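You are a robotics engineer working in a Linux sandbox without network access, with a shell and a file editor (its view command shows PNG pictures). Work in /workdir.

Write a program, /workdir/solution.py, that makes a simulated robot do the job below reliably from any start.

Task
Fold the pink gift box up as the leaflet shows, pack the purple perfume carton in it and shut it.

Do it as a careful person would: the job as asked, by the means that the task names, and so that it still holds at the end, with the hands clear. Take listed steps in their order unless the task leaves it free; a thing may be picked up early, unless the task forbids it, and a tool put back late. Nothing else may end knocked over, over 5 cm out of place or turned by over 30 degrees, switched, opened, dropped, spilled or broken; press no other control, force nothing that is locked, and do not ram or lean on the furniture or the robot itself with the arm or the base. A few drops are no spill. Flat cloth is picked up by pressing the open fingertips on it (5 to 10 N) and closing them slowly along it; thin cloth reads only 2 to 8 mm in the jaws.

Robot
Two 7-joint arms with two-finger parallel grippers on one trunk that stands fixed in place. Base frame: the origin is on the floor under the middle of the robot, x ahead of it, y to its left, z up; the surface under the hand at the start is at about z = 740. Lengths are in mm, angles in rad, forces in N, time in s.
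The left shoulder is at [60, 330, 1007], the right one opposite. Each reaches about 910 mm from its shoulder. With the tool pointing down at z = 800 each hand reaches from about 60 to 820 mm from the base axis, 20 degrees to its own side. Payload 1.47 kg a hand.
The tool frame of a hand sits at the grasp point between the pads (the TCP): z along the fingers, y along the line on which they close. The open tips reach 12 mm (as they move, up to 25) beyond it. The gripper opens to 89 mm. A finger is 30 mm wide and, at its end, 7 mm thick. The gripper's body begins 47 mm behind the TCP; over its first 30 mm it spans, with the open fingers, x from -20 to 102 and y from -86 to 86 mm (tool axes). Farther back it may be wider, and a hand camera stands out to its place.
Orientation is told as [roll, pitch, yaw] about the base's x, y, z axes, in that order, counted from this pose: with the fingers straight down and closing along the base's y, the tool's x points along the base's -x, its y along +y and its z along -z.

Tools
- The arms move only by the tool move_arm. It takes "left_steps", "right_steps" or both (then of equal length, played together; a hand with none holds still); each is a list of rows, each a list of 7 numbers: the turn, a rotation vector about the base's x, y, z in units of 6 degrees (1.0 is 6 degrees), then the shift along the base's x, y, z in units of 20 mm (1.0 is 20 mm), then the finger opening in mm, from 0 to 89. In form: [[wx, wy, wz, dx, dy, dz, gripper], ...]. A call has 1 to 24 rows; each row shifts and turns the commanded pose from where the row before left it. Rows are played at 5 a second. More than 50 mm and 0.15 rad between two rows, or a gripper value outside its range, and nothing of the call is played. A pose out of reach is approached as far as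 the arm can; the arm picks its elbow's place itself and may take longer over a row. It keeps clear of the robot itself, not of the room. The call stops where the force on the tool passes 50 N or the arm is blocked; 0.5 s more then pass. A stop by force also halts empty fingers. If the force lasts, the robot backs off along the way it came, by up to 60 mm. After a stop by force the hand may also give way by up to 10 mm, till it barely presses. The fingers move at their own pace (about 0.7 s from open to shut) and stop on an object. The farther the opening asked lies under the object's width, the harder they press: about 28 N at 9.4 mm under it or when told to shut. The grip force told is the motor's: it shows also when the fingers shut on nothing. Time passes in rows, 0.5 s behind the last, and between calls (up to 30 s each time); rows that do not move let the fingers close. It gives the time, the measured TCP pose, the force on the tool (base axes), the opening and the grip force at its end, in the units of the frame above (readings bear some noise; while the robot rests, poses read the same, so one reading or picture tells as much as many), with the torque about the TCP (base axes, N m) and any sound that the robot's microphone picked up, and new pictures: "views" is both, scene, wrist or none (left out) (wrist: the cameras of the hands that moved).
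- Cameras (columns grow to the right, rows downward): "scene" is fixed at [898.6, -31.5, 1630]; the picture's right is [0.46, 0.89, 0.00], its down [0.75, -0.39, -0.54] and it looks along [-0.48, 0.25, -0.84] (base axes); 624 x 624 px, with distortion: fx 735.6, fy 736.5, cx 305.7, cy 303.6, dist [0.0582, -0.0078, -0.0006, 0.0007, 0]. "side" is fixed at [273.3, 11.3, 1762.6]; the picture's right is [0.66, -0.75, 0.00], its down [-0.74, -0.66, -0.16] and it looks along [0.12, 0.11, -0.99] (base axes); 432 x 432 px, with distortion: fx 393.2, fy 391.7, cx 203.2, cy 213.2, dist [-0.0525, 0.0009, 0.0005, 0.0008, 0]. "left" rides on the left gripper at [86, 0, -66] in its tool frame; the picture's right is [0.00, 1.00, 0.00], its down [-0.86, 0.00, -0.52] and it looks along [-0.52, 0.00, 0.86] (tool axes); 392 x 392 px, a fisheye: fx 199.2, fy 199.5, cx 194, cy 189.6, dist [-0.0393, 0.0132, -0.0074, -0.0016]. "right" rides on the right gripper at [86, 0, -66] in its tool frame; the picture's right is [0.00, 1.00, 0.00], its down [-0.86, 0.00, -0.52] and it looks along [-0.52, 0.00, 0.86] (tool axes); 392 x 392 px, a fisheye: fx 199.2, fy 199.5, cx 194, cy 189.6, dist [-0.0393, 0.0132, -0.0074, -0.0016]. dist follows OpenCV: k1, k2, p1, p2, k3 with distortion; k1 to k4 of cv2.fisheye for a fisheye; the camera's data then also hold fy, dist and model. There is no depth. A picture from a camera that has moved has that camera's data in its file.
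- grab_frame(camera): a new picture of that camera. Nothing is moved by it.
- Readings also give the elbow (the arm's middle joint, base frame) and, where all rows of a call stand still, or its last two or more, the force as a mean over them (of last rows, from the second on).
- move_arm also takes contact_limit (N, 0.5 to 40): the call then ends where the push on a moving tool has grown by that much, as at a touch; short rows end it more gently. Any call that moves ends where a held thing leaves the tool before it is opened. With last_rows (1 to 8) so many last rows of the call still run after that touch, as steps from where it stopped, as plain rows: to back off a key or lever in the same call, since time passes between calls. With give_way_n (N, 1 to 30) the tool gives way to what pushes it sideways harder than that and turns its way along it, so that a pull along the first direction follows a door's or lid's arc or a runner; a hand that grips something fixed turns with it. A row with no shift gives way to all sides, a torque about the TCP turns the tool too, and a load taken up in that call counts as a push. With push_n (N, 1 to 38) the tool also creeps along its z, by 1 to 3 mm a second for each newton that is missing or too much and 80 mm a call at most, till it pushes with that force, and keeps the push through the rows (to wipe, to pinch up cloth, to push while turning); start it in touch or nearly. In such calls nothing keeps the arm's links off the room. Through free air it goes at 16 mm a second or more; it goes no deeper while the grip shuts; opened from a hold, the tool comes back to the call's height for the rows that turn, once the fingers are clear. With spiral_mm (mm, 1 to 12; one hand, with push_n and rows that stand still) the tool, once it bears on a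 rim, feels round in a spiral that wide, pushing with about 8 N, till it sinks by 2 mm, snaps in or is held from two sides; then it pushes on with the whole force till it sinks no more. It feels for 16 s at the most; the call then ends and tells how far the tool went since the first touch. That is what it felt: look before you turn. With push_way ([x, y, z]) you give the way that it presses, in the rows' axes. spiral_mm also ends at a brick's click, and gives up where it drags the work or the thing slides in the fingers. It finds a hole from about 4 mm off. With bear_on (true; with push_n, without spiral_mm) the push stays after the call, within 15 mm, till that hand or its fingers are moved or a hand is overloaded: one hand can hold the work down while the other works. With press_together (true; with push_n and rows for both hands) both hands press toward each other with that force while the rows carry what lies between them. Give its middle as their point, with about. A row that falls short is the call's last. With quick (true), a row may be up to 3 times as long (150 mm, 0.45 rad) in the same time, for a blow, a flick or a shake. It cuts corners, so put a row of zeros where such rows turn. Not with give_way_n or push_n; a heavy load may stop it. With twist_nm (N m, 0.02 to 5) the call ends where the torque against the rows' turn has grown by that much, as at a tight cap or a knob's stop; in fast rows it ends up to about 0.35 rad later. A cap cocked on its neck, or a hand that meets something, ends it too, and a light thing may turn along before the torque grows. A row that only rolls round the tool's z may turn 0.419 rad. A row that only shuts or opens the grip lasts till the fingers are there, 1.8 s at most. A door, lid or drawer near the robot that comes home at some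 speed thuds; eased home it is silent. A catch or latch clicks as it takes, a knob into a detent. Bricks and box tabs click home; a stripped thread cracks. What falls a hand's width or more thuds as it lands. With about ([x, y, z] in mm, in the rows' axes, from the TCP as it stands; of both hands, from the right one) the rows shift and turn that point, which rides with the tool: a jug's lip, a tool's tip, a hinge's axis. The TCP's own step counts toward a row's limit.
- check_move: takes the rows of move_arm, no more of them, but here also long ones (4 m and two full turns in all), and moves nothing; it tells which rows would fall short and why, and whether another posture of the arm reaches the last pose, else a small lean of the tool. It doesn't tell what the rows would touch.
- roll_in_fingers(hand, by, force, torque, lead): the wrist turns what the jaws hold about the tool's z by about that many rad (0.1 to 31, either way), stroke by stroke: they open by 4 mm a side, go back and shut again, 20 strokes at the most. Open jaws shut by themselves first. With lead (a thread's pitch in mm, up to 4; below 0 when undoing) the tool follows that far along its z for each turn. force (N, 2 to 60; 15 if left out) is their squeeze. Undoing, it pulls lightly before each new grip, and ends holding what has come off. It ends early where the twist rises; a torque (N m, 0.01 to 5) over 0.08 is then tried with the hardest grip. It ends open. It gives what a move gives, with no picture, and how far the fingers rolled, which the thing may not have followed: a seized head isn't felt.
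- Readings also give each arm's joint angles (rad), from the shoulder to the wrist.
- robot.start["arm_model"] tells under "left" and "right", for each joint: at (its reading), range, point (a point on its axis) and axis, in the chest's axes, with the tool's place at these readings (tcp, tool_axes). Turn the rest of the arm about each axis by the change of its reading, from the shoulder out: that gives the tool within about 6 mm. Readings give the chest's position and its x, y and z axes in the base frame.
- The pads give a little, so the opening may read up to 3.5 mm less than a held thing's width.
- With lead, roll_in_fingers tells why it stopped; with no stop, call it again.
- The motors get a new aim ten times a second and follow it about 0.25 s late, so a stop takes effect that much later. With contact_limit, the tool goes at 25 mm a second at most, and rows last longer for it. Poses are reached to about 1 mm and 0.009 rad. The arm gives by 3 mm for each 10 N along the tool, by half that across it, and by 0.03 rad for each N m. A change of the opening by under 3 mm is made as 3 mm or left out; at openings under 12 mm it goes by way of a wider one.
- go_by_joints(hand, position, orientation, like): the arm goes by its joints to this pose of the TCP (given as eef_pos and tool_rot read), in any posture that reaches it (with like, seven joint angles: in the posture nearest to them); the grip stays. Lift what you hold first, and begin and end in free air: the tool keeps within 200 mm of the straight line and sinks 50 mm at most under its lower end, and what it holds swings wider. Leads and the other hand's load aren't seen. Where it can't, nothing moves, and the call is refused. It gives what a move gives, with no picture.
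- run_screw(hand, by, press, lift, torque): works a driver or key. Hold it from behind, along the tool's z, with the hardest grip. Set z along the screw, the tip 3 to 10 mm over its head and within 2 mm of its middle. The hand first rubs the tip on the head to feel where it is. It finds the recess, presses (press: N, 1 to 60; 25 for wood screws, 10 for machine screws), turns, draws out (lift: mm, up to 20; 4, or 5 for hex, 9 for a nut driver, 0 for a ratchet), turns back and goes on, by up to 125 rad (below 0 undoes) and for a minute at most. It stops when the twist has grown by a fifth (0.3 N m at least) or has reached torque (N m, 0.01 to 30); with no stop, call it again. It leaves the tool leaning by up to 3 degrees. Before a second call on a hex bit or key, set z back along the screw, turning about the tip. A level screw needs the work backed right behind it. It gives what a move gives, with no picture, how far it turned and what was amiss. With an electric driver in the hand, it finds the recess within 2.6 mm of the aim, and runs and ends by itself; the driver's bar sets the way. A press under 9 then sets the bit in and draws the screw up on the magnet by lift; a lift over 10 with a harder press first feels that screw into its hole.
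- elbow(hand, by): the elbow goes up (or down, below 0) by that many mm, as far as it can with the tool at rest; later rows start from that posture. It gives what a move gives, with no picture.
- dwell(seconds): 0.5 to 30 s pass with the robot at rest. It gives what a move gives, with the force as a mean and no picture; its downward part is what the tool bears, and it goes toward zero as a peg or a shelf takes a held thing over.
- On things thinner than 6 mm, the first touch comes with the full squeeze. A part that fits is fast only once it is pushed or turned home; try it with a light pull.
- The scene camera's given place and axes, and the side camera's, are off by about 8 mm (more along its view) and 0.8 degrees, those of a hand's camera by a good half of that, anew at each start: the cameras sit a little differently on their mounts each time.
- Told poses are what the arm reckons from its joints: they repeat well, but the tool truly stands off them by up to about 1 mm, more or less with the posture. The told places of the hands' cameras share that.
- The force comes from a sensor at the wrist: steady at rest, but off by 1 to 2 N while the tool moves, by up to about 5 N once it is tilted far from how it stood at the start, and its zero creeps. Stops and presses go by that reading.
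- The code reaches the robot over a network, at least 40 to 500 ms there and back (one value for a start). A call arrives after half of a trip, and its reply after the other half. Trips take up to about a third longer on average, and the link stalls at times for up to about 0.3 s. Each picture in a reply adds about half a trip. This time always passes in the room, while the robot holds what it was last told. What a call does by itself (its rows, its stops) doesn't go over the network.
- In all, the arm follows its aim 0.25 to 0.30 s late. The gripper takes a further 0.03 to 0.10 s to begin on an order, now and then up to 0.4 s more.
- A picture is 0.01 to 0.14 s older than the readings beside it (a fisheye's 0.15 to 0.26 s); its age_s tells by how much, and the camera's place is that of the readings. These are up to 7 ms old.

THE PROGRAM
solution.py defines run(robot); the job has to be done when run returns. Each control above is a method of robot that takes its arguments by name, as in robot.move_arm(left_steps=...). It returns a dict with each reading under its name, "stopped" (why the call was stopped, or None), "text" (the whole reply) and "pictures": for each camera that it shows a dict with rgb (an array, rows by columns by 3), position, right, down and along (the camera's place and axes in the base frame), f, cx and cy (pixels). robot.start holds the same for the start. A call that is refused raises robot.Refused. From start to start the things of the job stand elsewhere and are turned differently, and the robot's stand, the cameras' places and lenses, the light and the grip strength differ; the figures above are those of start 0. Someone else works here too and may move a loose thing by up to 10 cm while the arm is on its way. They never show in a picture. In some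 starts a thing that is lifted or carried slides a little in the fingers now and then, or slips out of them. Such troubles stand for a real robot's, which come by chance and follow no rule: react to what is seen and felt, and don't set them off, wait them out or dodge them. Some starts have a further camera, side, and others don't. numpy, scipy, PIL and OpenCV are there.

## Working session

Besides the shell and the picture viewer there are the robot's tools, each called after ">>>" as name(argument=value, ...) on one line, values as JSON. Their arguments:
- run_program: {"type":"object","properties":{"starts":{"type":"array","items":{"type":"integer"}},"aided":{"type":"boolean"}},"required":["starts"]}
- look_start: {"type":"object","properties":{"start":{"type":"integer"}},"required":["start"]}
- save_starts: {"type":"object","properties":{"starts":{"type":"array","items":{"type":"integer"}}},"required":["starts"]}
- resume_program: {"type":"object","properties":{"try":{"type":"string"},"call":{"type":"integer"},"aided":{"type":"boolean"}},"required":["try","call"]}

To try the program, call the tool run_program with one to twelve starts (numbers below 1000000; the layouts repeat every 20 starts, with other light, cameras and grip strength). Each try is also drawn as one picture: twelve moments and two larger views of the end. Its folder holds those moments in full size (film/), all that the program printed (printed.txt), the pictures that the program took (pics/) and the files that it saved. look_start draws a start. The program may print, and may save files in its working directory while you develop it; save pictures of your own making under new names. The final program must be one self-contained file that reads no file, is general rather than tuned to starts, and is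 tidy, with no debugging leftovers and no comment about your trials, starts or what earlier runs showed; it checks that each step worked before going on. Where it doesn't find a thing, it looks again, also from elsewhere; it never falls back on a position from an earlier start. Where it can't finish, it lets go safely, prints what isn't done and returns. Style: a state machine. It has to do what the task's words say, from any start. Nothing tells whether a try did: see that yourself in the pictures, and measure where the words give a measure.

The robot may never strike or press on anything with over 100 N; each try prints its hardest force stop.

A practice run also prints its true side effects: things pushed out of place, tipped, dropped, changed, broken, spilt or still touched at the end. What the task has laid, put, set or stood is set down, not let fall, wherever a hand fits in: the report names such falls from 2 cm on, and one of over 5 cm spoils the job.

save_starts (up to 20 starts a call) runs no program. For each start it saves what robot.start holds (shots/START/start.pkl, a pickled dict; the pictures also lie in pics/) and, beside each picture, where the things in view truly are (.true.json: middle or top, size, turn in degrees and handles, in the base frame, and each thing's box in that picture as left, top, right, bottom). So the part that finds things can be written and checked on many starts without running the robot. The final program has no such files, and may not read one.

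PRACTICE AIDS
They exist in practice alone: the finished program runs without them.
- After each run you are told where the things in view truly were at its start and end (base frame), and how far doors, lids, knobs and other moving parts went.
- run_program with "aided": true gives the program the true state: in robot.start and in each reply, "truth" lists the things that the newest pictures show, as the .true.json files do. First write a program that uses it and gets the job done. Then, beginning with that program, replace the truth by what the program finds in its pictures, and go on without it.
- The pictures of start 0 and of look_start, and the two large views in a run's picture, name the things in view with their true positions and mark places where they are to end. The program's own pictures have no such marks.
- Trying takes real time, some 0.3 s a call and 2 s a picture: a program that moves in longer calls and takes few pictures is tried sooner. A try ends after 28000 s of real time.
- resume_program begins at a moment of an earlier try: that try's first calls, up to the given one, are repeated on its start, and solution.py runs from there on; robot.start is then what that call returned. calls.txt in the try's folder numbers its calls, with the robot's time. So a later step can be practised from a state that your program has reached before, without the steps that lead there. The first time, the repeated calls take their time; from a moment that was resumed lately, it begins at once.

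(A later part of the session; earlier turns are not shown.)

```bash
cd /workdir; ls dev; cat dev/mk.sh; cat dev/lg; ls runs | tail -15
```

```text
cam.py
e1.py
e10.py
e11.py
e12.py
e2.py
e3.py
e4.py
e5.py
e6.py
e7.py
e8.py
e9.py
geo.py
lg
lib.py
m.py
mk.sh
mont.py
n.py
o.py
r1.py
r2.py
r3.py
r4.py
r5.py
r6.py
t_el.py
t_ik.py
t_sw.py
t_wing.py
tv.py
#!/bin/bash
cat /workdir/dev/lib.py "$@" > /workdir/solution.py
python3 -m py_compile /workdir/solution.py
#!/bin/bash
for d in $(ls -d /workdir/runs/*/ | tail -${1:-1}); do echo $d; cat $d/log.txt; done
041_start3
042_start3
043_start3
044_start3
045_start3
046_start3
047_start3
048_start3
049_start3
050_start3
051_start3
052_start3
053_start3
054_start3
055_start3
```

```bash
cd /workdir; cat dev/lib.py
```

```text
import numpy as np, cv2, json
from scipy.spatial.transform import Rotation as Rot
np.set_printoptions(precision=1, suppress=True, linewidth=170)
R0 = np.diag([-1.0, 1.0, -1.0])
HANDS = ("left", "right")
def V(*a): return np.array(a, float)
def unit(v): v = np.asarray(v, float); return v / np.linalg.norm(v)
def rot(axis, deg): return Rot.from_rotvec(unit(axis) * np.radians(deg)).as_matrix()
X, Y, Z = np.eye(3)
def reach(opening):
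    """How far the fingertips stand beyond the TCP."""
    dy = opening / 2 + 26.0 - 35.0
    return 59.1 + np.sqrt(55.0 ** 2 - dy ** 2) + 61.0 - 150.0
def frame(z, x):
    z = unit(z); x = unit(np.asarray(x, float) - z * np.dot(x, z))
    return np.column_stack([x, np.cross(z, x), z])

class Rig:
    def __init__(s, robot):
        s.r = robot; s.parts = {}; s.n = 0; s.loose = set()
        s.take(robot.start)
        s.cmd = {h: (s.pos[h].copy(), s.R[h].copy()) for h in HANDS}
        s.grip = {h: float(np.clip(round(s.width[h]), 0, 89)) for h in HANDS}
        for h in HANDS:
            if s.grip[h] < 2: s.grip[h] = 0.0
        s.o = V(0, 0, 740); s.B = np.eye(3)
    def take(s, rep):
        s.rep = {**getattr(s, "rep", {}), **rep}
        for l in rep.get("text", "").split("\n"):
            if "sound" in l or "click" in l or "thud" in l or "crack" in l: print("   HEARD", l[:120])
        if "left_eef_pos" in rep:
            s.pos = {h: V(*rep[h + "_eef_pos"]) for h in HANDS}
            s.R = {h: Rot.from_euler("xyz", rep[h + "_tool_rot"]).as_matrix() @ R0 for h in HANDS}
            s.F = {h: V(*rep[h + "_ft_force"]) for h in HANDS}
            s.width = {h: rep[h + "_grip_width"] for h in HANDS}
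        t = rep.get("truth")
        if t:
            s.truth = t
            things = t["things"] if isinstance(t, dict) and "things" in t else t
            s.fresh = {}
            if isinstance(things, dict):
                things = [x for v in things.values() for x in (v["things"] if isinstance(v, dict) else v)]
            for x in things:
                s.fresh[x["name"].replace("pink gift box ", "")] = x
            s.parts.update(s.fresh)
        return rep
    def box_from_truth(s):
        b = s.parts["pink gift box"]; y = np.radians(b["yaw"])
        s.o = V(b["centre"][0], b["centre"][1], 740.0); s.B = rot(Z, b["yaw"])
    def W(s, p): return s.o + s.B @ V(*p)
    def L(s, p): return s.B.T @ (V(*p) - s.o)
    def tip(s, h): return s.L(s.pos[h] + s.R[h][:, 2] * reach(s.width[h]))
    def pose(s, tip, z, x, opening, off=(0, 0, 0), floor=1.5):
        """Box-frame fingertip pose -> world TCP pose. off: tool-frame point, from the middle of the tips, that is to be at tip."""
        R = s.B @ frame(z, x)
        mid = s.W(tip) - R @ V(*off)
        low = min((mid + R @ V(a, b * (opening / 2 + w), c))[2] for a in (-15, 15) for b in (-1, 1) for w, c in ((4.5, 0), (10.5, -7), (41, -65))) - 740
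        if floor is not None and low < floor: mid = mid + Z * (floor - low)
        return (mid - R[:, 2] * reach(opening), R, opening)
    def play(s, left=None, right=None, mm=45.0, rad=0.14, settle=0, loaded=False, **kw):
        ways = {h: w for h, w in (("left", left), ("right", right)) if w}
        for h in ways:
            if isinstance(ways[h], tuple): ways[h] = [ways[h]]
        n = max(len(w) for w in ways.values())
        cur = {h: (*s.cmd[h], s.grip[h]) for h in ways}
        seq = {h: [] for h in ways}
        for i in range(n):
            nxt = {h: w[min(i, len(w) - 1)] for h, w in ways.items()}
            k = 1
            for h in ways:
                k = max(k, int(np.ceil(np.linalg.norm(nxt[h][0] - cur[h][0]) / mm)), int(np.ceil(Rot.from_matrix(nxt[h][1] @ cur[h][1].T).magnitude() / rad)))
            for h in ways:
                w = Rot.from_matrix(nxt[h][1] @ cur[h][1].T).as_rotvec()
                for j in range(1, k + 1):
                    seq[h].append((cur[h][0] + (nxt[h][0] - cur[h][0]) * j / k, Rot.from_rotvec(w * j / k).as_matrix() @ cur[h][1], nxt[h][2]))
            cur = nxt
        for h in ways: seq[h] += [seq[h][-1]] * settle
        total = len(next(iter(seq.values())))
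        for a in range(0, total, 24):
            args = {}
            for h in ways:
                p, R = s.cmd[h]; rows = []
                for q, Q, g in seq[h][a:a + 24]:
                    rows.append([*map(float, Rot.from_matrix(Q @ R.T).as_rotvec() / np.radians(6)), *map(float, (q - p) / 20), float(g)])
                    p, R = q, Q
                args[h + "_steps"] = rows; s.cmd[h] = (p, R); s.grip[h] = g
            k2 = dict(kw)
            if a + 24 < total: k2.pop("views", None)
            rep = s.take(s.r.move_arm(**args, **k2))
            last = a + 24 >= total or rep["stopped"]
            if last and not rep["stopped"] and "push_n" not in kw and not loaded:
                for _ in range(4):
                    if all(np.linalg.norm(s.pos[h] - s.cmd[h][0]) < 2.5 for h in ways): break
                    was = dict(s.pos); s.take(s.r.move_arm(**{h + "_steps": [[0] * 6 + [s.grip[h]]] for h in ways}))
                    if all(np.linalg.norm(s.pos[h] - was[h]) < 0.5 for h in ways): break
            for h in ways:
                e = np.linalg.norm(s.pos[h] - s.cmd[h][0]); er = Rot.from_matrix(s.R[h] @ s.cmd[h][1].T).magnitude()
                if last and (e > 4 or er > 0.06) and "push_n" not in kw and not rep["stopped"] and h not in s.loose: print("   OFF", h, round(e, 1), round(er, 3))
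                if last and (not loaded or rep["stopped"]): s.cmd[h] = (s.pos[h].copy(), s.R[h].copy())
                (s.loose.add if "push_n" in kw else s.loose.discard)(h)
            if rep["stopped"]:
                print("   STOPPED:", rep["stopped"][:110]); break
        return rep
    def extra(s):
        return " | ".join(l for l in s.rep["text"].split("\n") if not l.startswith(("left_", "right_", "chest", "clock")))[:400]
    def shift(s, h, d, g=None):
        return (s.cmd[h][0] + s.B @ V(*d), s.cmd[h][1], s.grip[h] if g is None else g)
    def say(s, tag, *hands):
        print(f"{tag:14s} t={s.rep.get('clock', 0):.0f}", *[f"{h[0].upper()} tip{s.tip(h)} F{s.B.T @ s.F[h]} w{s.width[h]:.1f}" for h in (hands or HANDS)])
    def look(s, *cams, tag=""):
        got = {}
        for c in cams or ("scene",):
            try: s.take(s.r.grab_frame(camera=c))
            except s.r.Refused: continue
            got.update(getattr(s, "fresh", {}))
        short = lambda n: "".join(w[0] for w in n.split()).upper() if n != "lid" else "lid"
        b = got.get("pink gift box")
        print("  >", tag, " ".join(f"{short(n)}={x['now']:.0f}" for n, x in sorted(got.items()) if "now" in x and abs(x["now"]) >= 0.5), "box", (s.L(b["centre"]), b["yaw"], b["tilt"]) if b else None)

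class Arm:
    def __init__(s, model, chest):
        s.q0 = V(*model["at"]); s.lim = np.array(model["range"]); s.pt = np.array(model["point"]) + chest
        s.ax = np.array([unit(a) for a in model["axis"]]); s.tcp = V(*model["tcp"]) + chest
        u, _, vt = np.linalg.svd(np.array(model["tool_axes"]).T); s.T = u @ vt
    def fk(s, q):
        R = np.eye(3); t = np.zeros(3); pts = []; axs = []
        turns = Rot.from_rotvec(s.ax * (q - s.q0)[:, None]).as_matrix()
        for i in range(7):
            pts.append(R @ s.pt[i] + t); axs.append(R @ s.ax[i])
            t = t + R @ (s.pt[i] - turns[i] @ s.pt[i]); R = R @ turns[i]
        return R @ s.tcp + t, R @ s.T, np.array(pts), np.array(axs)
    def ik(s, p, R, q, n=60, pull=0.3):
        q = V(*q)
        for i in range(n):
            a, A, pts, axs = s.fk(q)
            e = np.r_[(p - a) / 300, Rot.from_matrix(R @ A.T).as_rotvec()]
            J = np.vstack([np.cross(axs, a - pts).T / 300, axs.T])
            Ji = J.T @ np.linalg.inv(J @ J.T + 1e-3 * np.eye(6))
            up = np.r_[np.cross(axs[:3], pts[3] - pts[:3])[:, 2] / 300, 0, 0, 0, 0]
            want = up * 2 - np.clip(q - (s.lim[:, 1] - 0.4), 0, 9) * 3 + np.clip((s.lim[:, 0] + 0.4) - q, 0, 9) * 3 - V(0, 0, .15, 0, .05, 0, 0) * q
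            d = Ji @ e + (np.eye(7) - np.linalg.pinv(J) @ J) @ want * (pull if i < n - 8 else 0)
            q = np.clip(q + d * min(1, 0.4 / (np.abs(d).max() + 1e-9)), s.lim[:, 0] + 0.03, s.lim[:, 1] - 0.03)
        return q, np.linalg.norm(e)
    def best(s, p, R):
        out = []
        az = np.arctan2(p[1] - s.pt[0][1], p[0] - s.pt[0][0]) * s.ax[0][2]
        for q7 in (-2, 0, 2):
            q, e = s.ik(p, R, V(az, 0, 0, 1.4, 0, 1.4, q7))
            out.append((e * 1000 - s.fk(q)[2][3][2] / 100 + abs(q[6]) * 0.1, q, e))
        return min(out, key=lambda o: o[0])[1:]

def _arms(s):
    if not hasattr(s, "arm"):
        m = s.r.start.get("arm_model") or __import__("pickle").load(open("/workdir/shots/0/start.pkl", "rb"))["arm_model"]
        s.arm = {h: Arm(m[h], V(0, 0, 1007)) for h in HANDS}
    return s.arm
def _jump(s, h, pose):
    p, R, g = pose
    q, e = _arms(s)[h].best(p, R)
    if e > 0.01: print("   IK poor", h, e, np.round(q, 2))
    s.take(s.r.go_by_joints(hand=h, position=[float(v) for v in p], orientation=[float(v) for v in Rot.from_matrix(R @ R0.T).as_euler("xyz")], like=[float(v) for v in q]))
    if s.rep["stopped"]: print("   JUMP STOPPED", s.rep["stopped"])
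    s.cmd[h] = (p.copy(), R.copy())
    if g != s.grip[h]: s.play(**{h: pose})
Rig.jump = _jump

_log = open("log.txt", "w")
def print(*a):
    _log.write(" ".join(str(x) for x in a).replace("the force on the tool changed by as much as was asked; the commanded pose now lies on the row's line, as far along as the tool got", "touch") + "\n"); _log.flush()
def _bear(s, h, n=20, **kw):
    s.play(**{h: [s.shift(h, (0, 0, 0))] * 8}, push_n=n, bear_on=True, **kw)
Rig.bear = _bear
def _go(s, h, pose):
    """Straight move if the joints allow it, else by joints."""
    arm = _arms(s)[h]; q = V(*s.rep[h + "_joint angles"]) if h + "_joint angles" in s.rep else s.q[h]
    goal, e = arm.best(pose[0], pose[1])
    p0, A = s.cmd[h]; w = Rot.from_matrix(pose[1] @ A.T).as_rotvec(); ok = True
    n = 1 + int(np.linalg.norm(w) / 0.3 + np.linalg.norm(pose[0] - p0) / 100)
    for k in range(1, n + 1):
        q, e = arm.ik(p0 + (pose[0] - p0) * k / n, Rot.from_rotvec(w * k / n).as_matrix() @ A, q, n=12, pull=0.1)
        ok &= e < 0.01
    if ok and np.abs(q - goal).max() < 0.6: s.play(**{h: pose})
    else:
        q0 = s.q[h]; n = 1 + int(np.abs(goal - q0).max() / 0.3)
        s.play(**{h: [(p0 + (pose[0] - p0) * k / n, arm.fk(q0 + (goal - q0) * k / n)[1], pose[2]) for k in range(1, n)] + [pose]})
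Rig.go = _go
_take = Rig.take
def _take2(s, rep):
    if "left_joint angles" in rep: s.q = {h: V(*rep[h + "_joint angles"]) for h in HANDS}
    return _take(s, rep)
Rig.take = _take2
FINGER = np.array([(4.5, 0), (10.5, -7), (10.5, -40), (-10.5, -40), (-10.5, -7), (-4.5, 0)])
def push_point(theta, tilt, rtip, R=53.0):
    """2D: hinge at the origin, panel flat along -u, turning up toward +u. The tool points along (sin tilt, -cos tilt).
    Returns where the tip's middle is when the closed fingers touch the outer face."""
    th, t = np.radians(theta), np.radians(tilt)
    e = V(-np.cos(th), np.sin(th)); n = V(np.sin(th), np.cos(th))
    z = V(np.sin(t), -np.cos(t)); y = V(np.cos(t), np.sin(t))
    P = FINGER[:, :1] * y + FINGER[:, 1:] * z
    P = np.vstack([a + (b - a) * np.linspace(0, 1, 60)[:, None] for a, b in zip(P, np.roll(P, -1, 0))])
    ok = P @ e + rtip <= R
    return e * rtip - n * (1.5 + (P @ n)[ok].max())
_trace = open("trace.txt", "w")
_take3 = Rig.take
def _take4(s, rep):
    r = _take3(s, rep)
    if "left_eef_pos" in rep and hasattr(s, "o"):
        _trace.write(f"{rep['clock']:.1f} " + " ".join(f"{h[0]} {s.tip(h)} F{s.B.T @ s.F[h]} q{np.degrees(s.q[h]).round().astype(int)}" for h in HANDS) + (" STOP" if rep.get("stopped") else "") + "\n"); _trace.flush()
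    return r
Rig.take = _take4
```

```bash
cd /workdir; cat dev/m.py; cat dev/n.py
```

```text
D = V(0, 0, -1)
def lean(x=0, y=0):
    """Tool direction with the wrist leaning toward +x / +y by these degrees."""
    return unit(V(-np.tan(np.radians(x)), -np.tan(np.radians(y)), -1))
def sd(a): return np.sin(np.radians(a))
def cd(a): return np.cos(np.radians(a))
SIDE = {"left": -1, "right": 1}
OTHER = {"left": "right", "right": "left"}
def locate(g, tag=""):
    g.look("scene", "left", "right", tag=tag); g.box_from_truth()
def tell(g, h, tag, *names):
    g.take(g.r.grab_frame(camera=h))
    print(f"{tag:10s}", g.tip(h), "F", g.B.T @ g.F[h], "w", g.width[h], [g.fresh.get(n, {}).get("now") for n in names])
def rest(g, h):
    return g.pose((SIDE[h] * 220, -60, 200), D, (0, -1, 0), 0)
def away(g, h, d=(0, 0, 120)):
    g.play(**{h: g.shift(h, d)}); g.go(h, rest(g, h))
def hold(g, h, at, z, x, n=22):
    R = frame(z, x); low = min((R @ V(a, b, 0))[2] for a in (-15, 15) for b in (-4.5, 4.5))
    p = V(at[0], at[1], 3 - low)
    g.go(h, g.pose(p - z * 130, z, x, 0))
    g.play(**{h: g.pose(p + Z * 25, z, x, 0)})
    g.play(**{h: g.pose(p + Z * 3, z, x, 0)}, mm=8, settle=1)
    u = unit((V(60, -330 * SIDE[h], 0) - g.pos[h]) * V(1, 1, 0))
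    g.bear(h, n, push_way=[float(v) for v in unit(0.33 * u - Z)]); g.say("hold", h)
def unhold(g, h):
    g.cmd[h] = (g.pos[h].copy(), g.R[h].copy())
    g.play(**{h: [g.shift(h, (0, 0, 12)), g.shift(h, Z * 12 - g.B.T @ g.R[h][:, 2] * 130)]}); g.go(h, rest(g, h))
def pad_pose(g, p, out, tilt, cam, op):
    z = -Z * cd(tilt) - out * sd(tilt); R = frame(z, cam)
    return g.pose(p, z, cam, op, off=(0, np.sign(R[:, 1] @ out) * op / 2, 0), floor=-1.5)
def peel(g, h, hinge, out, radius, angles, force, cam, op=42, tilt=8):
    hinge = V(*hinge); out = V(*out)
    P = lambda r, z: pad_pose(g, hinge + out * r + Z * (z - 1.5), out, tilt, cam, op)
    g.go(h, P(radius + 6, 90)); g.play(**{h: P(radius + 6, 8)}, settle=2)
    g.play(**{h: P(radius + 6, -0.3)}, mm=4, settle=2)
    g.play(**{h: [g.shift(h, (0, 0, 0))] * 16}, push_n=force + 3, push_way=[float(v) for v in g.B @ -out]); g.say("edge", h)
    e = lambda a: out * cd(a) + Z * sd(a)
    top, rows = angles
    way = [g.shift(h, radius * (e(t) - e(0))) for t in np.r_[np.degrees(V(.7, 1.4, 2.5, 4) / radius), np.linspace(0, top, rows + 1)[2:]]]
    g.play(**{h: way}, push_n=force, push_way=[float(v) for v in g.B @ -e(top / 2)], views="wrist")
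    print("peeled", g.tip(h), g.B.T @ g.F[h], [g.fresh.get(n, {}).get("now") for n in ("front wall", "back wall", "lid", h + " outer wall", h + " wall top", h + " inner wall")])
def crease_back(g):
    hold(g, "left", (25, 76), lean(-20, 20), (1, 0, 0), 32)
    peel(g, "right", (30, 54, 1.5), (0, -1, 0), 161.3, (42, 16), 10, (1, 0, 0))
    g.play(right=g.shift("right", (0, -60, -45)), mm=10); away(g, "right", (0, -20, 80))
    unhold(g, "left")
def back_wall(g, top=140):
    hold(g, "right", (30, -30), lean(30, -40), (1, 0, 0))
    locate(g, "held")
    z = lean(-50, 0); x = (0, -1, 0)
    def P(a, r=115, gap=17): return g.pose((-105, 54 + r * cd(a) + gap * sd(a), 1.5 + r * sd(a) - gap * cd(a)), z, x, 0)
    g.go("left", g.pose((-190, 170, 120), z, x, 0))
    g.play(left=g.pose((-145, 175, 15), z, x, 0), settle=1); g.play(left=[g.pose((-140, 175, 5.5), z, x, 0), g.pose((-105, 175, 5.5), z, x, 0)], mm=10)
    last = 14
    for a in (40, 70, 100, 120, top):
        g.play(left=[P(t) for t in np.linspace(last, a, 5)[1:]], settle=1); last = a
        tell(g, "left", f"back {a}", "back wall", "lid", "left lid wing")
    g.play(left=[P(t) for t in np.linspace(top, 55, 8)[1:]])
    g.play(left=g.shift("left", (-90, 0, 30))); g.go("left", rest(g, "left"))
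    unhold(g, "right")
def front_wall(g, top=150):
    hold(g, "left", (0, 12), lean(-35, 12), (0, -1, 0), 32)
    peel(g, "right", (30, -54, 1.5), (0, -1, 0), 53.3, (46, 12), 12, (1, 0, 0))
    g.play(right=g.shift("right", (0, -45, 0)), mm=15); tell(g, "right", "free", "front wall")
    z = lean(0, -40)
    def P(theta, r=42):
        u, w = push_point(theta, 40, r); return g.pose((35, -54 + u, 1.5 + w), z, (1, 0, 0), 0)
    g.play(right=g.pose((35, -130, 30), z, (1, 0, 0), 0), settle=2)
    g.play(right=g.pose((35, -122, 9), z, (1, 0, 0), 0))
    last = 20
    for a in (60, 100, 130, top):
        g.play(right=[P(t) for t in np.linspace(last, a, 6)[1:]], settle=1); last = a
        tell(g, "right", f"front {a}", "front wall")
    g.play(right=g.shift("right", (0, -50, 70)), mm=20); g.go("right", rest(g, "right"))
    unhold(g, "left")
def ears(g, h, top=135):
    s = SIDE[h]; o = OTHER[h]
    hold(g, o, (-s * 10, 0), lean(-s * 25, 0), (0, -1, 0))
    z = lean(s * 40, 0); x = (0, -1, 0)
    for t in (-1, 1):
        def P(a, r=32, gap=14): return g.pose((s * (90 + r * cd(a) + gap * sd(a)), t * (54 - r * sd(a) + gap * cd(a)), 20), z, x, 0)
        g.go(h, g.pose((s * 190, t * 100, 90), z, x, 0))
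        g.play(**{h: [g.pose((s * 150, t * 100, 20), z, x, 0), g.pose((s * 122, t * 98, 20), z, x, 0)]})
        last = 0
        for a in (45, 90, top):
            g.play(**{h: [P(b) for b in np.linspace(last, a, 5)[1:]]}, settle=1); last = a
            tell(g, h, f"ear {a}", h + (" front ear" if t < 0 else " back ear"), "front wall" if t < 0 else "back wall")
        g.play(**{h: g.shift(h, (s * 80, -t * 10, 60))}, mm=20)
    g.go(h, rest(g, h)); unhold(g, o)

def carton(g):
    c = g.parts["purple perfume carton"]; return V(c["centre"][0], c["centre"][1], 740), c["yaw"]
def down(at, z, yaw, op):
    """World pose: fingertips at height z over the table, camera toward this azimuth."""
    return (V(at[0], at[1], 740 + z + reach(op)), frame(D, (cd(yaw), sd(yaw), 0)), op)
def near(a, b, step=180): return b + (a - b + step / 2) % step - step / 2
def park_carton(g):
    at, yaw = carton(g); yaw = near(yaw, 140); h = "right"
    g.go(h, down(at, 140, yaw, 85)); g.play(right=down(at, 12, yaw, 85), mm=20, settle=1)
    p, R, _ = down(at, 12, yaw, 85); p = p + Z * (reach(50) - reach(85))
    g.play(right=(p, R, 60)); g.play(right=(p, R, 48), settle=3); print("grip", g.width[h], g.rep["right_grasp_force"])
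    g.play(right=g.shift(h, (0, 0, 60)), mm=15, settle=3); print("weight", g.F[h])
    to = V(g.o[0] - 10, -265, 0)
    g.play(right=down(to, 72, 180, 48), mm=30); g.play(right=down(to, 17, 180, 48), mm=20)
    g.play(right=down(to, 8, 180, 48), mm=3, contact_limit=4); g.say("set", h)
    g.play(right=g.shift(h, (0, 0, 0), 75), settle=2); g.play(right=g.shift(h, (0, 0, 120)))
    g.go(h, rest(g, h))
def yaw_of(g): return np.degrees(np.arctan2(g.B[1, 0], g.B[0, 0]))
def drag(g, shift, turn):
    h = "left"; yaw = yaw_of(g); at = g.o.copy()
    az = min((yaw - 90, yaw + 90), key=lambda a: abs(near(a + turn / 2, -100, 360) + 100))
    g.go(h, down(at, 90, az, 89)); g.play(left=down(at, 7, az, 89), settle=1)
    g.play(left=[g.shift(h, (0, 0, 0))] * 6, push_n=12); g.say("press", h)
    p0, R0_ = g.cmd[h]
    legs = max(1, int(np.ceil(abs(turn) / 9)))
    way = [(p0 + shift * k / legs + Y * (0 if k == legs else 20 * (-1) ** (k + 1)), rot(Z, turn * k / legs) @ R0_, 89) for k in range(1, legs + 1)]
    for i in range(0, legs, 4):
        g.play(left=[(V(p[0], p[1], g.pos[h][2]), R, o) for p, R, o in way[i:i + 4]], mm=8, push_n=12); g.say("slid", h)
    g.play(left=g.shift(h, (0, 0, 10))); g.play(left=g.shift(h, (0, 0, 100)))
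def square(g, to):
    for i in range(5):
        turn = near(-90 - yaw_of(g), 0, 360); shift = V(to[0] - g.o[0], to[1] - g.o[1], 0)
        print("square", g.o, yaw_of(g))
        if abs(turn) < 8 and np.linalg.norm(shift) < 15: break
        drag(g, shift * 1.2, np.clip(turn * 2, -100, 100)); locate(g)
    g.go("left", rest(g, "left"))

TIP = np.array([(a, b, c) for a in (-15, 15) for b, c in ((-4.5, 0), (4.5, 0), (-10.5, -7), (10.5, -7))])
def touch(g, p, n, z, x):
    """Closed fingers just touching the plane through p with normal n, at p."""
    C = TIP @ frame(z, x).T; d = C @ n
    return g.pose(V(*p) - n * d.min(), z, x, 0)
def raise_lid(g):
    hold(g, "right", (10, -5), lean(30, -35), (1, 0, 0), 25)
    locate(g, "held")
    z = lean(-50, 0); x = (0, -1, 0)
    def P(a, r=172, gap=17): return g.pose((-62, 54 + r * cd(a) + gap * sd(a), 1.5 + r * sd(a) - gap * cd(a)), z, x, 0)
    g.go("left", g.pose((-160, 228, 120), z, x, 0))
    g.play(left=g.pose((-112, 228, 15), z, x, 0), settle=1); g.play(left=[g.pose((-105, 228, 6), z, x, 0), g.pose((-72, 228, 6), z, x, 0), P(13)], mm=10)
    last = 13
    for a in (40, 75, 118):
        g.play(left=[P(t) for t in np.linspace(last, a, 7)[1:]], settle=1); last = a
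        tell(g, "left", f"back {a}", "back wall", "lid", "left lid wing", "tuck")
    g.play(left=[P(t) for t in np.linspace(115, 40, 8)[1:]])
    g.play(left=g.shift("left", (-90, 0, 30))); unhold(g, "right")
def corner(g, a, op, back=0, cam=-1, gam=40):
    e = V(0, cd(a), sd(a)); z = X * cd(gam) - e * sd(gam)
    return g.pose(V(-62, 54, 1.5) + e * 146 - z * back, z, cam * (X * sd(gam) + e * cd(gam)), op)
def press(g, h, way, n=28, rows=16, drift=(0, 0, 0)):
    g.play(**{h: [g.shift(h, V(*drift) * k / rows) for k in range(1, rows + 1)]}, push_n=n, push_way=[float(v) for v in unit(way)])
def own(g, h): return unit((V(60, -330 * SIDE[h], 0) - g.pos[h]) * V(1, 1, 0))
def deepen(g, to=(500, 140)):
    a = g.parts["back wall"]["now"]
    g.go("left", corner(g, a, 60, 70)); g.play(left=corner(g, a, 60, 4), mm=20, settle=1)
    g.play(left=corner(g, a, 0), settle=4); g.say("pinch", "left")
    g.play(left=[corner(g, t, 0) for t in np.linspace(a, 88, 6)[1:]])
    g.o = g.o + Z * 4; g.play(left=corner(g, 88, 0))
    g.o = V(*to, 744); g.B = rot(Z, -90); g.play(left=corner(g, 88, 0), mm=12, rad=0.06)
    g.o = g.o - Z * 4; g.play(left=corner(g, 88, 0), settle=1); g.look("scene", "right", tag="moved")
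    g.play(left=[corner(g, t, 0) for t in np.linspace(88, 140, 9)[1:]], settle=2, loaded=True); g.look("scene", "right", tag="140"); print(g.q["left"] * 57.3)
    z = lean(5, 12); x = (1, 0, 0)
    def Q(a, gap=0, r=48):
        n = V(0, sd(a), -cd(a)); return touch(g, V(30, 51 + r * cd(a), 1.5 + r * sd(a)) + (1.5 + gap) * n, n, z, x)
    g.go("right", g.pose((50, 50, 130), z, x, 0)); g.play(right=Q(137, 10)); g.play(right=[Q(137), Q(142), Q(146)], settle=1, loaded=True); g.look("scene", "right", tag="taken"); g.say("")
    g.play(left=corner(g, 154, 54, 2), settle=2)
    g.play(right=[Q(150), Q(154), Q(158)], settle=1, loaded=True); g.look("scene", "right", tag="158"); g.say("")
    press(g, "right", 0.2 * own(g, "right") - Z, drift=(0, -7, 0)); g.look("scene", "right", tag="pressed"); g.say("")
    g.play(right=[Q(155), Q(146)], loaded=True); g.play(left=corner(g, 145, 54)); g.play(left=corner(g, 145, 0), settle=3); g.say("repinched")
    g.play(right=[Q(135, 10), g.pose((90, 60, 150), z, x, 0)]); g.play(right=g.pose((260, 0, 220), D, x, 0))
    g.play(left=[corner(g, t, 0) for t in np.linspace(143, 90, 9)[1:]], settle=2); g.look("scene", "left", "right", tag="upright")
def front_wall(g, top=156):
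    a = 90; tip_back = 30
    z = lean(0, -52)
    g.go("right", g.pose((40, -150, 40), z, (1, 0, 0), 0))
    g.play(left=[corner(g, b, 0) for b in np.linspace(a, a - tip_back, 7)[1:]], settle=2); g.look("scene", "right", "left", tag="tipped"); g.say("tipped")
    print({k: (g.L(v["centre"]), v.get("tilt")) for k, v in g.parts.items() if k in ("front wall", "pink gift box")})
    g.play(right=g.pose((40, -125, 9), z, (1, 0, 0), 0), settle=1); g.play(right=g.pose((40, -88, 6.5), z, (1, 0, 0), 0), mm=10)
    g.play(left=[corner(g, b, 0) for b in np.linspace(a - tip_back, a - 12, 4)[1:]], settle=1)
    g.play(left=corner(g, a - 12, 50, 2), settle=3); g.play(left=corner(g, a - 12, 50, 75)); g.look("scene", "right", tag="laid")
    g.box_from_truth(); zz = lean(-25, -6); xx = (0, -1, 0)
    g.play(left=g.shift("left", (-30, -100, 20), 0)); g.go("left", g.pose((-70, -15, 150), zz, xx, 0)); g.play(left=g.pose((-26, 10, 38), zz, xx, 0), settle=1)
    g.play(left=g.pose((-26, 24, 6.5), zz, xx, 0), mm=4, settle=1)
    u = unit((V(60, 330, 0) - g.pos["left"]) * V(1, 1, 0))
    g.bear("left", 24, push_way=[float(v) for v in unit(0.33 * u - Z)]); g.say("hold"); g.look("scene", "right", tag="pressed"); g.box_from_truth()
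    def P(theta, r=42):
        tilt = np.interp(theta, (30, 70), (52, 40))
        u, w = push_point(theta, tilt, np.interp(theta, (30, 70), (33, r))); return g.pose((40, -54 + u, 1.5 + w), lean(0, -tilt), (1, 0, 0), 0)
    last = 35
    for a in (70, 100, 130, top):
        g.play(right=[P(t) for t in np.linspace(last, a, 6)[1:]], settle=1, loaded=True); last = a
        tell(g, "right", f"front {a}", "front wall")
    press(g, "right", 0.2 * own(g, "right") - Z, drift=(0, 6, 0)); tell(g, "right", f"pressed", "front wall", "right front ear")
    g.play(right=[P(t) for t in np.linspace(top, 70, 6)[1:]] + [g.pose((60, -150, 90), lean(0, -40), (1, 0, 0), 0)]); g.go("right", rest(g, "right"))
    unhold(g, "left")
def ear_pose(s, t, phi, wall=88, r=33, v=16, gap=0):
    up = V(0, t * cd(wall), sd(wall)); inw = V(0, -t * sd(wall), cd(wall))
    e = X * s * cd(phi) + inw * sd(phi); n = X * s * sd(phi) - inw * cd(phi)
    if t < 0: z = lean(s * np.interp(phi, (-60, -20, 30, 90), (25, 42, 42, 35)), np.interp(phi, (-60, 0, 60, 150), (-14, -8, -6, 2)))
    else: z = lean(s * np.interp(phi, (-60, -20, 30, 80, 130), (38, 45, 50, 50, 35)), np.interp(phi, (-60, 0, 50, 90, 150), (20, 10, 0, -10, -17)))
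    x = V(0, -1, 0)
    C = TIP @ frame(z, x).T
    p = V(s * 90, t * 54, 1.5) + up * v + e * r + n * (1.5 + gap - (C @ n).min())
    return p, z, x
def fold_ears(g, h, top=168, first=-60):
    s = SIDE[h]
    for t in (1, -1):
        P = lambda phi, **k: g.pose(*ear_pose(s, t, phi, **k), 0)
        p, z, x = ear_pose(s, t, first, gap=10)
        g.go(h, g.pose(p + V(s * 110, t * 10, 70), z, x, 0)); g.play(**{h: [g.pose(p + V(s * 10, t * 15, 50), z, x, 0), P(first, gap=10)]}, mm=25)
        last = first
        for a in (0, 45, 100, top) if first < 0 else (100, top):
            g.play(**{h: [P(b) for b in np.linspace(last, a, 5)[1:]]}, settle=1); last = a
            if a in (0, top): tell(g, h, f"ear {a}", h + (" front ear" if t < 0 else " back ear"), "front wall" if t < 0 else "back wall")
        g.play(**{h: [P(b) for b in (140, 120, 100, 80)] + [g.pose(ear_pose(s, t, 80)[0] + V(s * 60, 0, 55), *ear_pose(s, t, 80)[1:], 0)]})
    g.go(h, rest(g, h))
def hold_in(g, h, n=22):
    s = SIDE[h]; hold(g, h, (s * 12, -3), lean(s * 15, 0), (0, -1, 0), n)
def hold_far(g, h, n=22):
    s = SIDE[h]; hold(g, h, (s * 42, -3), lean(s * 22, 0), (s, 0, 0), n)
def chain(g, h, tag):
    got = {}
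    for c in (h, OTHER[h], "scene"):
        g.take(g.r.grab_frame(camera=c)); got.update(g.fresh)
    v = lambda n: got.get(n, {}).get("now")
    print(f"{tag:9s}", g.tip(h), "F", g.B.T @ g.F[h], "w", g.width[h], "ABC", [v(h + n) for n in (" outer wall", " wall top", " inner wall")], "ears", v(h + " front ear"), v(h + " back ear"), "walls", v("front wall"), v("back wall"), g.L(got["pink gift box"]["centre"]) if "pink gift box" in got else None)
def peel3(g, h, s, cam, force=7, op=42, tilt=8):
    out = X * s; P = lambda x, z: pad_pose(g, V(s * x, 0, z), out, tilt, cam, op)
    pad = lambda: g.L(g.pos[h] + g.R[h] @ V(0, np.sign((g.B.T @ g.R[h])[:, 1] @ out) * g.width[h] / 2, reach(g.width[h])))
    g.go(h, P(213, 60)); g.play(**{h: P(212, 8)}, settle=2); f0 = g.F[h].copy()
    g.play(**{h: P(212, -0.3)}, mm=4, settle=2, loaded=True)
    g.play(**{h: [g.shift(h, (0, 0, 0))] * 16}, push_n=force, push_way=[float(v) for v in g.B @ -out]); print("p1", pad(), g.B.T @ g.F[h])
    e = lambda a: out * cd(a) + Z * sd(a); last = 0
    for a, rows, f in ((6, 4, 7), (20, 4, 8), (40, 5, 9), (60, 5, 9)):
        way = [g.shift(h, 55 * (e(t) - e(last))) for t in np.linspace(last, a, rows + 1)[1:]]
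        g.play(**{h: way}, push_n=f, push_way=[float(v) for v in g.B @ -e((a + last) / 2)]); last = a
        pass
        if np.linalg.norm(g.F[h] - f0) < 2: break
    g.play(**{h: [g.shift(h, out * 20 + Z * 2), g.shift(h, out * 50 - Z * 5)]}, mm=12); chain(g, h, "peeled")
    return last >= 40
def steer(g, h):
    s = SIDE[h]; cam = (0, -1, 0)
    def pad(x, z, phi, op):
        n = V(-s * sd(phi), 0, cd(phi))
        return g.pose(V(s * x, 0, z) + n * op / 2, (-s * cd(phi), 0, -sd(phi)), cam, op)
    def K(a, phi, op=8, r=24, off=4):
        return pad(93.2 + 59 * cd(a) + r * cd(phi) + off * sd(phi), 1.5 + 59 * sd(a) + r * sd(phi) - off * cd(phi), phi, op)
    g.play(**{h: g.shift(h, (s * 20, 0, 70))}); g.go(h, pad(260, 110, 50, 42)); g.play(**{h: pad(222, 25, 50, 42)}, settle=2)
    g.play(**{h: [pad(212, 6, 50, 42), pad(188, 6, 50, 42)]}, mm=8)
    g.play(**{h: K(10, 52, 42, off=1.5)}, mm=6)
    g.play(**{h: [K(10, 52, op, off=min(4, 1.5 + (42 - op) / 12)) for op in (34, 26, 18, 12, 8)]}, settle=2)
    for a0, a1 in ((10, 40), (40, 70), (70, 96)):
        g.play(**{h: [K(a, np.interp(a, (10, 96), (52, 103)), r=np.interp(a, (10, 96), (24, 29))) for a in np.linspace(a0, a1, 6)[1:]]}, settle=1, loaded=True); pass
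    g.play(**{h: [K(a, np.interp(a, (50, 96), (80, 103)), r=30) for a in np.linspace(96, 50, 7)[1:]]})
    g.play(**{h: K(50, 80, 30, r=30, off=15)}, settle=2); g.play(**{h: K(50, 80, 30, r=75, off=15)}); chain(g, h, "free")
def roll_in(g, h):
    s = SIDE[h]; cam = (0, -1, 0)
    P = lambda x, z, tilt: g.pose((s * x, 0, z), lean(s * tilt, 0), cam, 0)
    g.play(**{h: [P(200, 120, 20), P(185, 55, 22)]}, settle=1)
    g.play(**{h: [P(158, 55, 22), P(130, 66, 14)]}, mm=8); chain(g, h, "r1")
    g.play(**{h: [P(108, 74, 6), P(95, 80, 0)]}, mm=8, settle=1); chain(g, h, "up")
    F = lambda x, z, op: g.pose((s * (x + op / 2), 0, z), D, cam, op)
    g.play(**{h: [F(91, 80, op) for op in (14, 14, 24, 24, 34, 34, 44, 44)]}, settle=1); chain(g, h, "open")
    def Q(b):
        r = np.interp(b, (25, 75), (22, 37))
        e = V(-sd(b), cd(b)); n = V(cd(b), sd(b)); c = V(np.interp(b, (0, 90, 180), (93.2, 89, 86.3)), np.interp(b, (0, 90, 180), (61.5, 58, 54.6)))
        p = c + e * r + 1.5 * n
        low = min(V(*k) @ n for k in ((0, 0), (-4.5, 0), (-10.5, 7)))
        return p - n * low
    last = 25
    for b in (60, 90, 120, 145):
        way = []
        for t in np.linspace(last, b, 6)[1:]:
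            x, z = Q(t); way.append(F(x, z, float(min(44, round(97 - x))) if t > 100 else 44))
        g.play(**{h: way}, settle=1, loaded=b > 80); last = b; chain(g, h, f"over {b}")
    unhold(g, OTHER[h])
    for op, z in ((22, 22), (15, 22), (0, 22)):
        g.play(**{h: [F(min(96 - op, 89.75 - op / 2), z, op)] * 2}, settle=3, loaded=True); chain(g, h, f"pinch {op}")
    for z in (16, 10, 4):
        g.play(**{h: F(89.75, z, 0)}, mm=1.5, settle=2, loaded=True); chain(g, h, f"down {z}")
    g.play(**{h: F(89.75 - 13, 12, 26)}, settle=3); chain(g, h, "let go")
    g.play(**{h: F(89.75 - 40, 15, 80)}, settle=3); chain(g, h, "wide")
    g.play(**{h: g.shift(h, (0, 0, 100))}); g.go(h, rest(g, h))
def seat_ears(g, h):
    s = SIDE[h]; P = lambda z, op: g.pose((s * 92, 0, z), lean(s * 10, 0), (s, 0, 0), op)
    g.go(h, P(110, 80)); g.play(**{h: P(64, 80)}, settle=1)
    g.play(**{h: P(51, 80)}, mm=4, settle=2, loaded=True); chain(g, h, "seat")
    g.play(**{h: [P(z, op) for z, op in zip(np.linspace(51, 47.5, 7), range(76, 51, -4))]}, settle=2, loaded=True); chain(g, h, "drawn")
    g.play(**{h: [P(70, 52), P(120, 52)]}, mm=15); chain(g, h, "seated")
```

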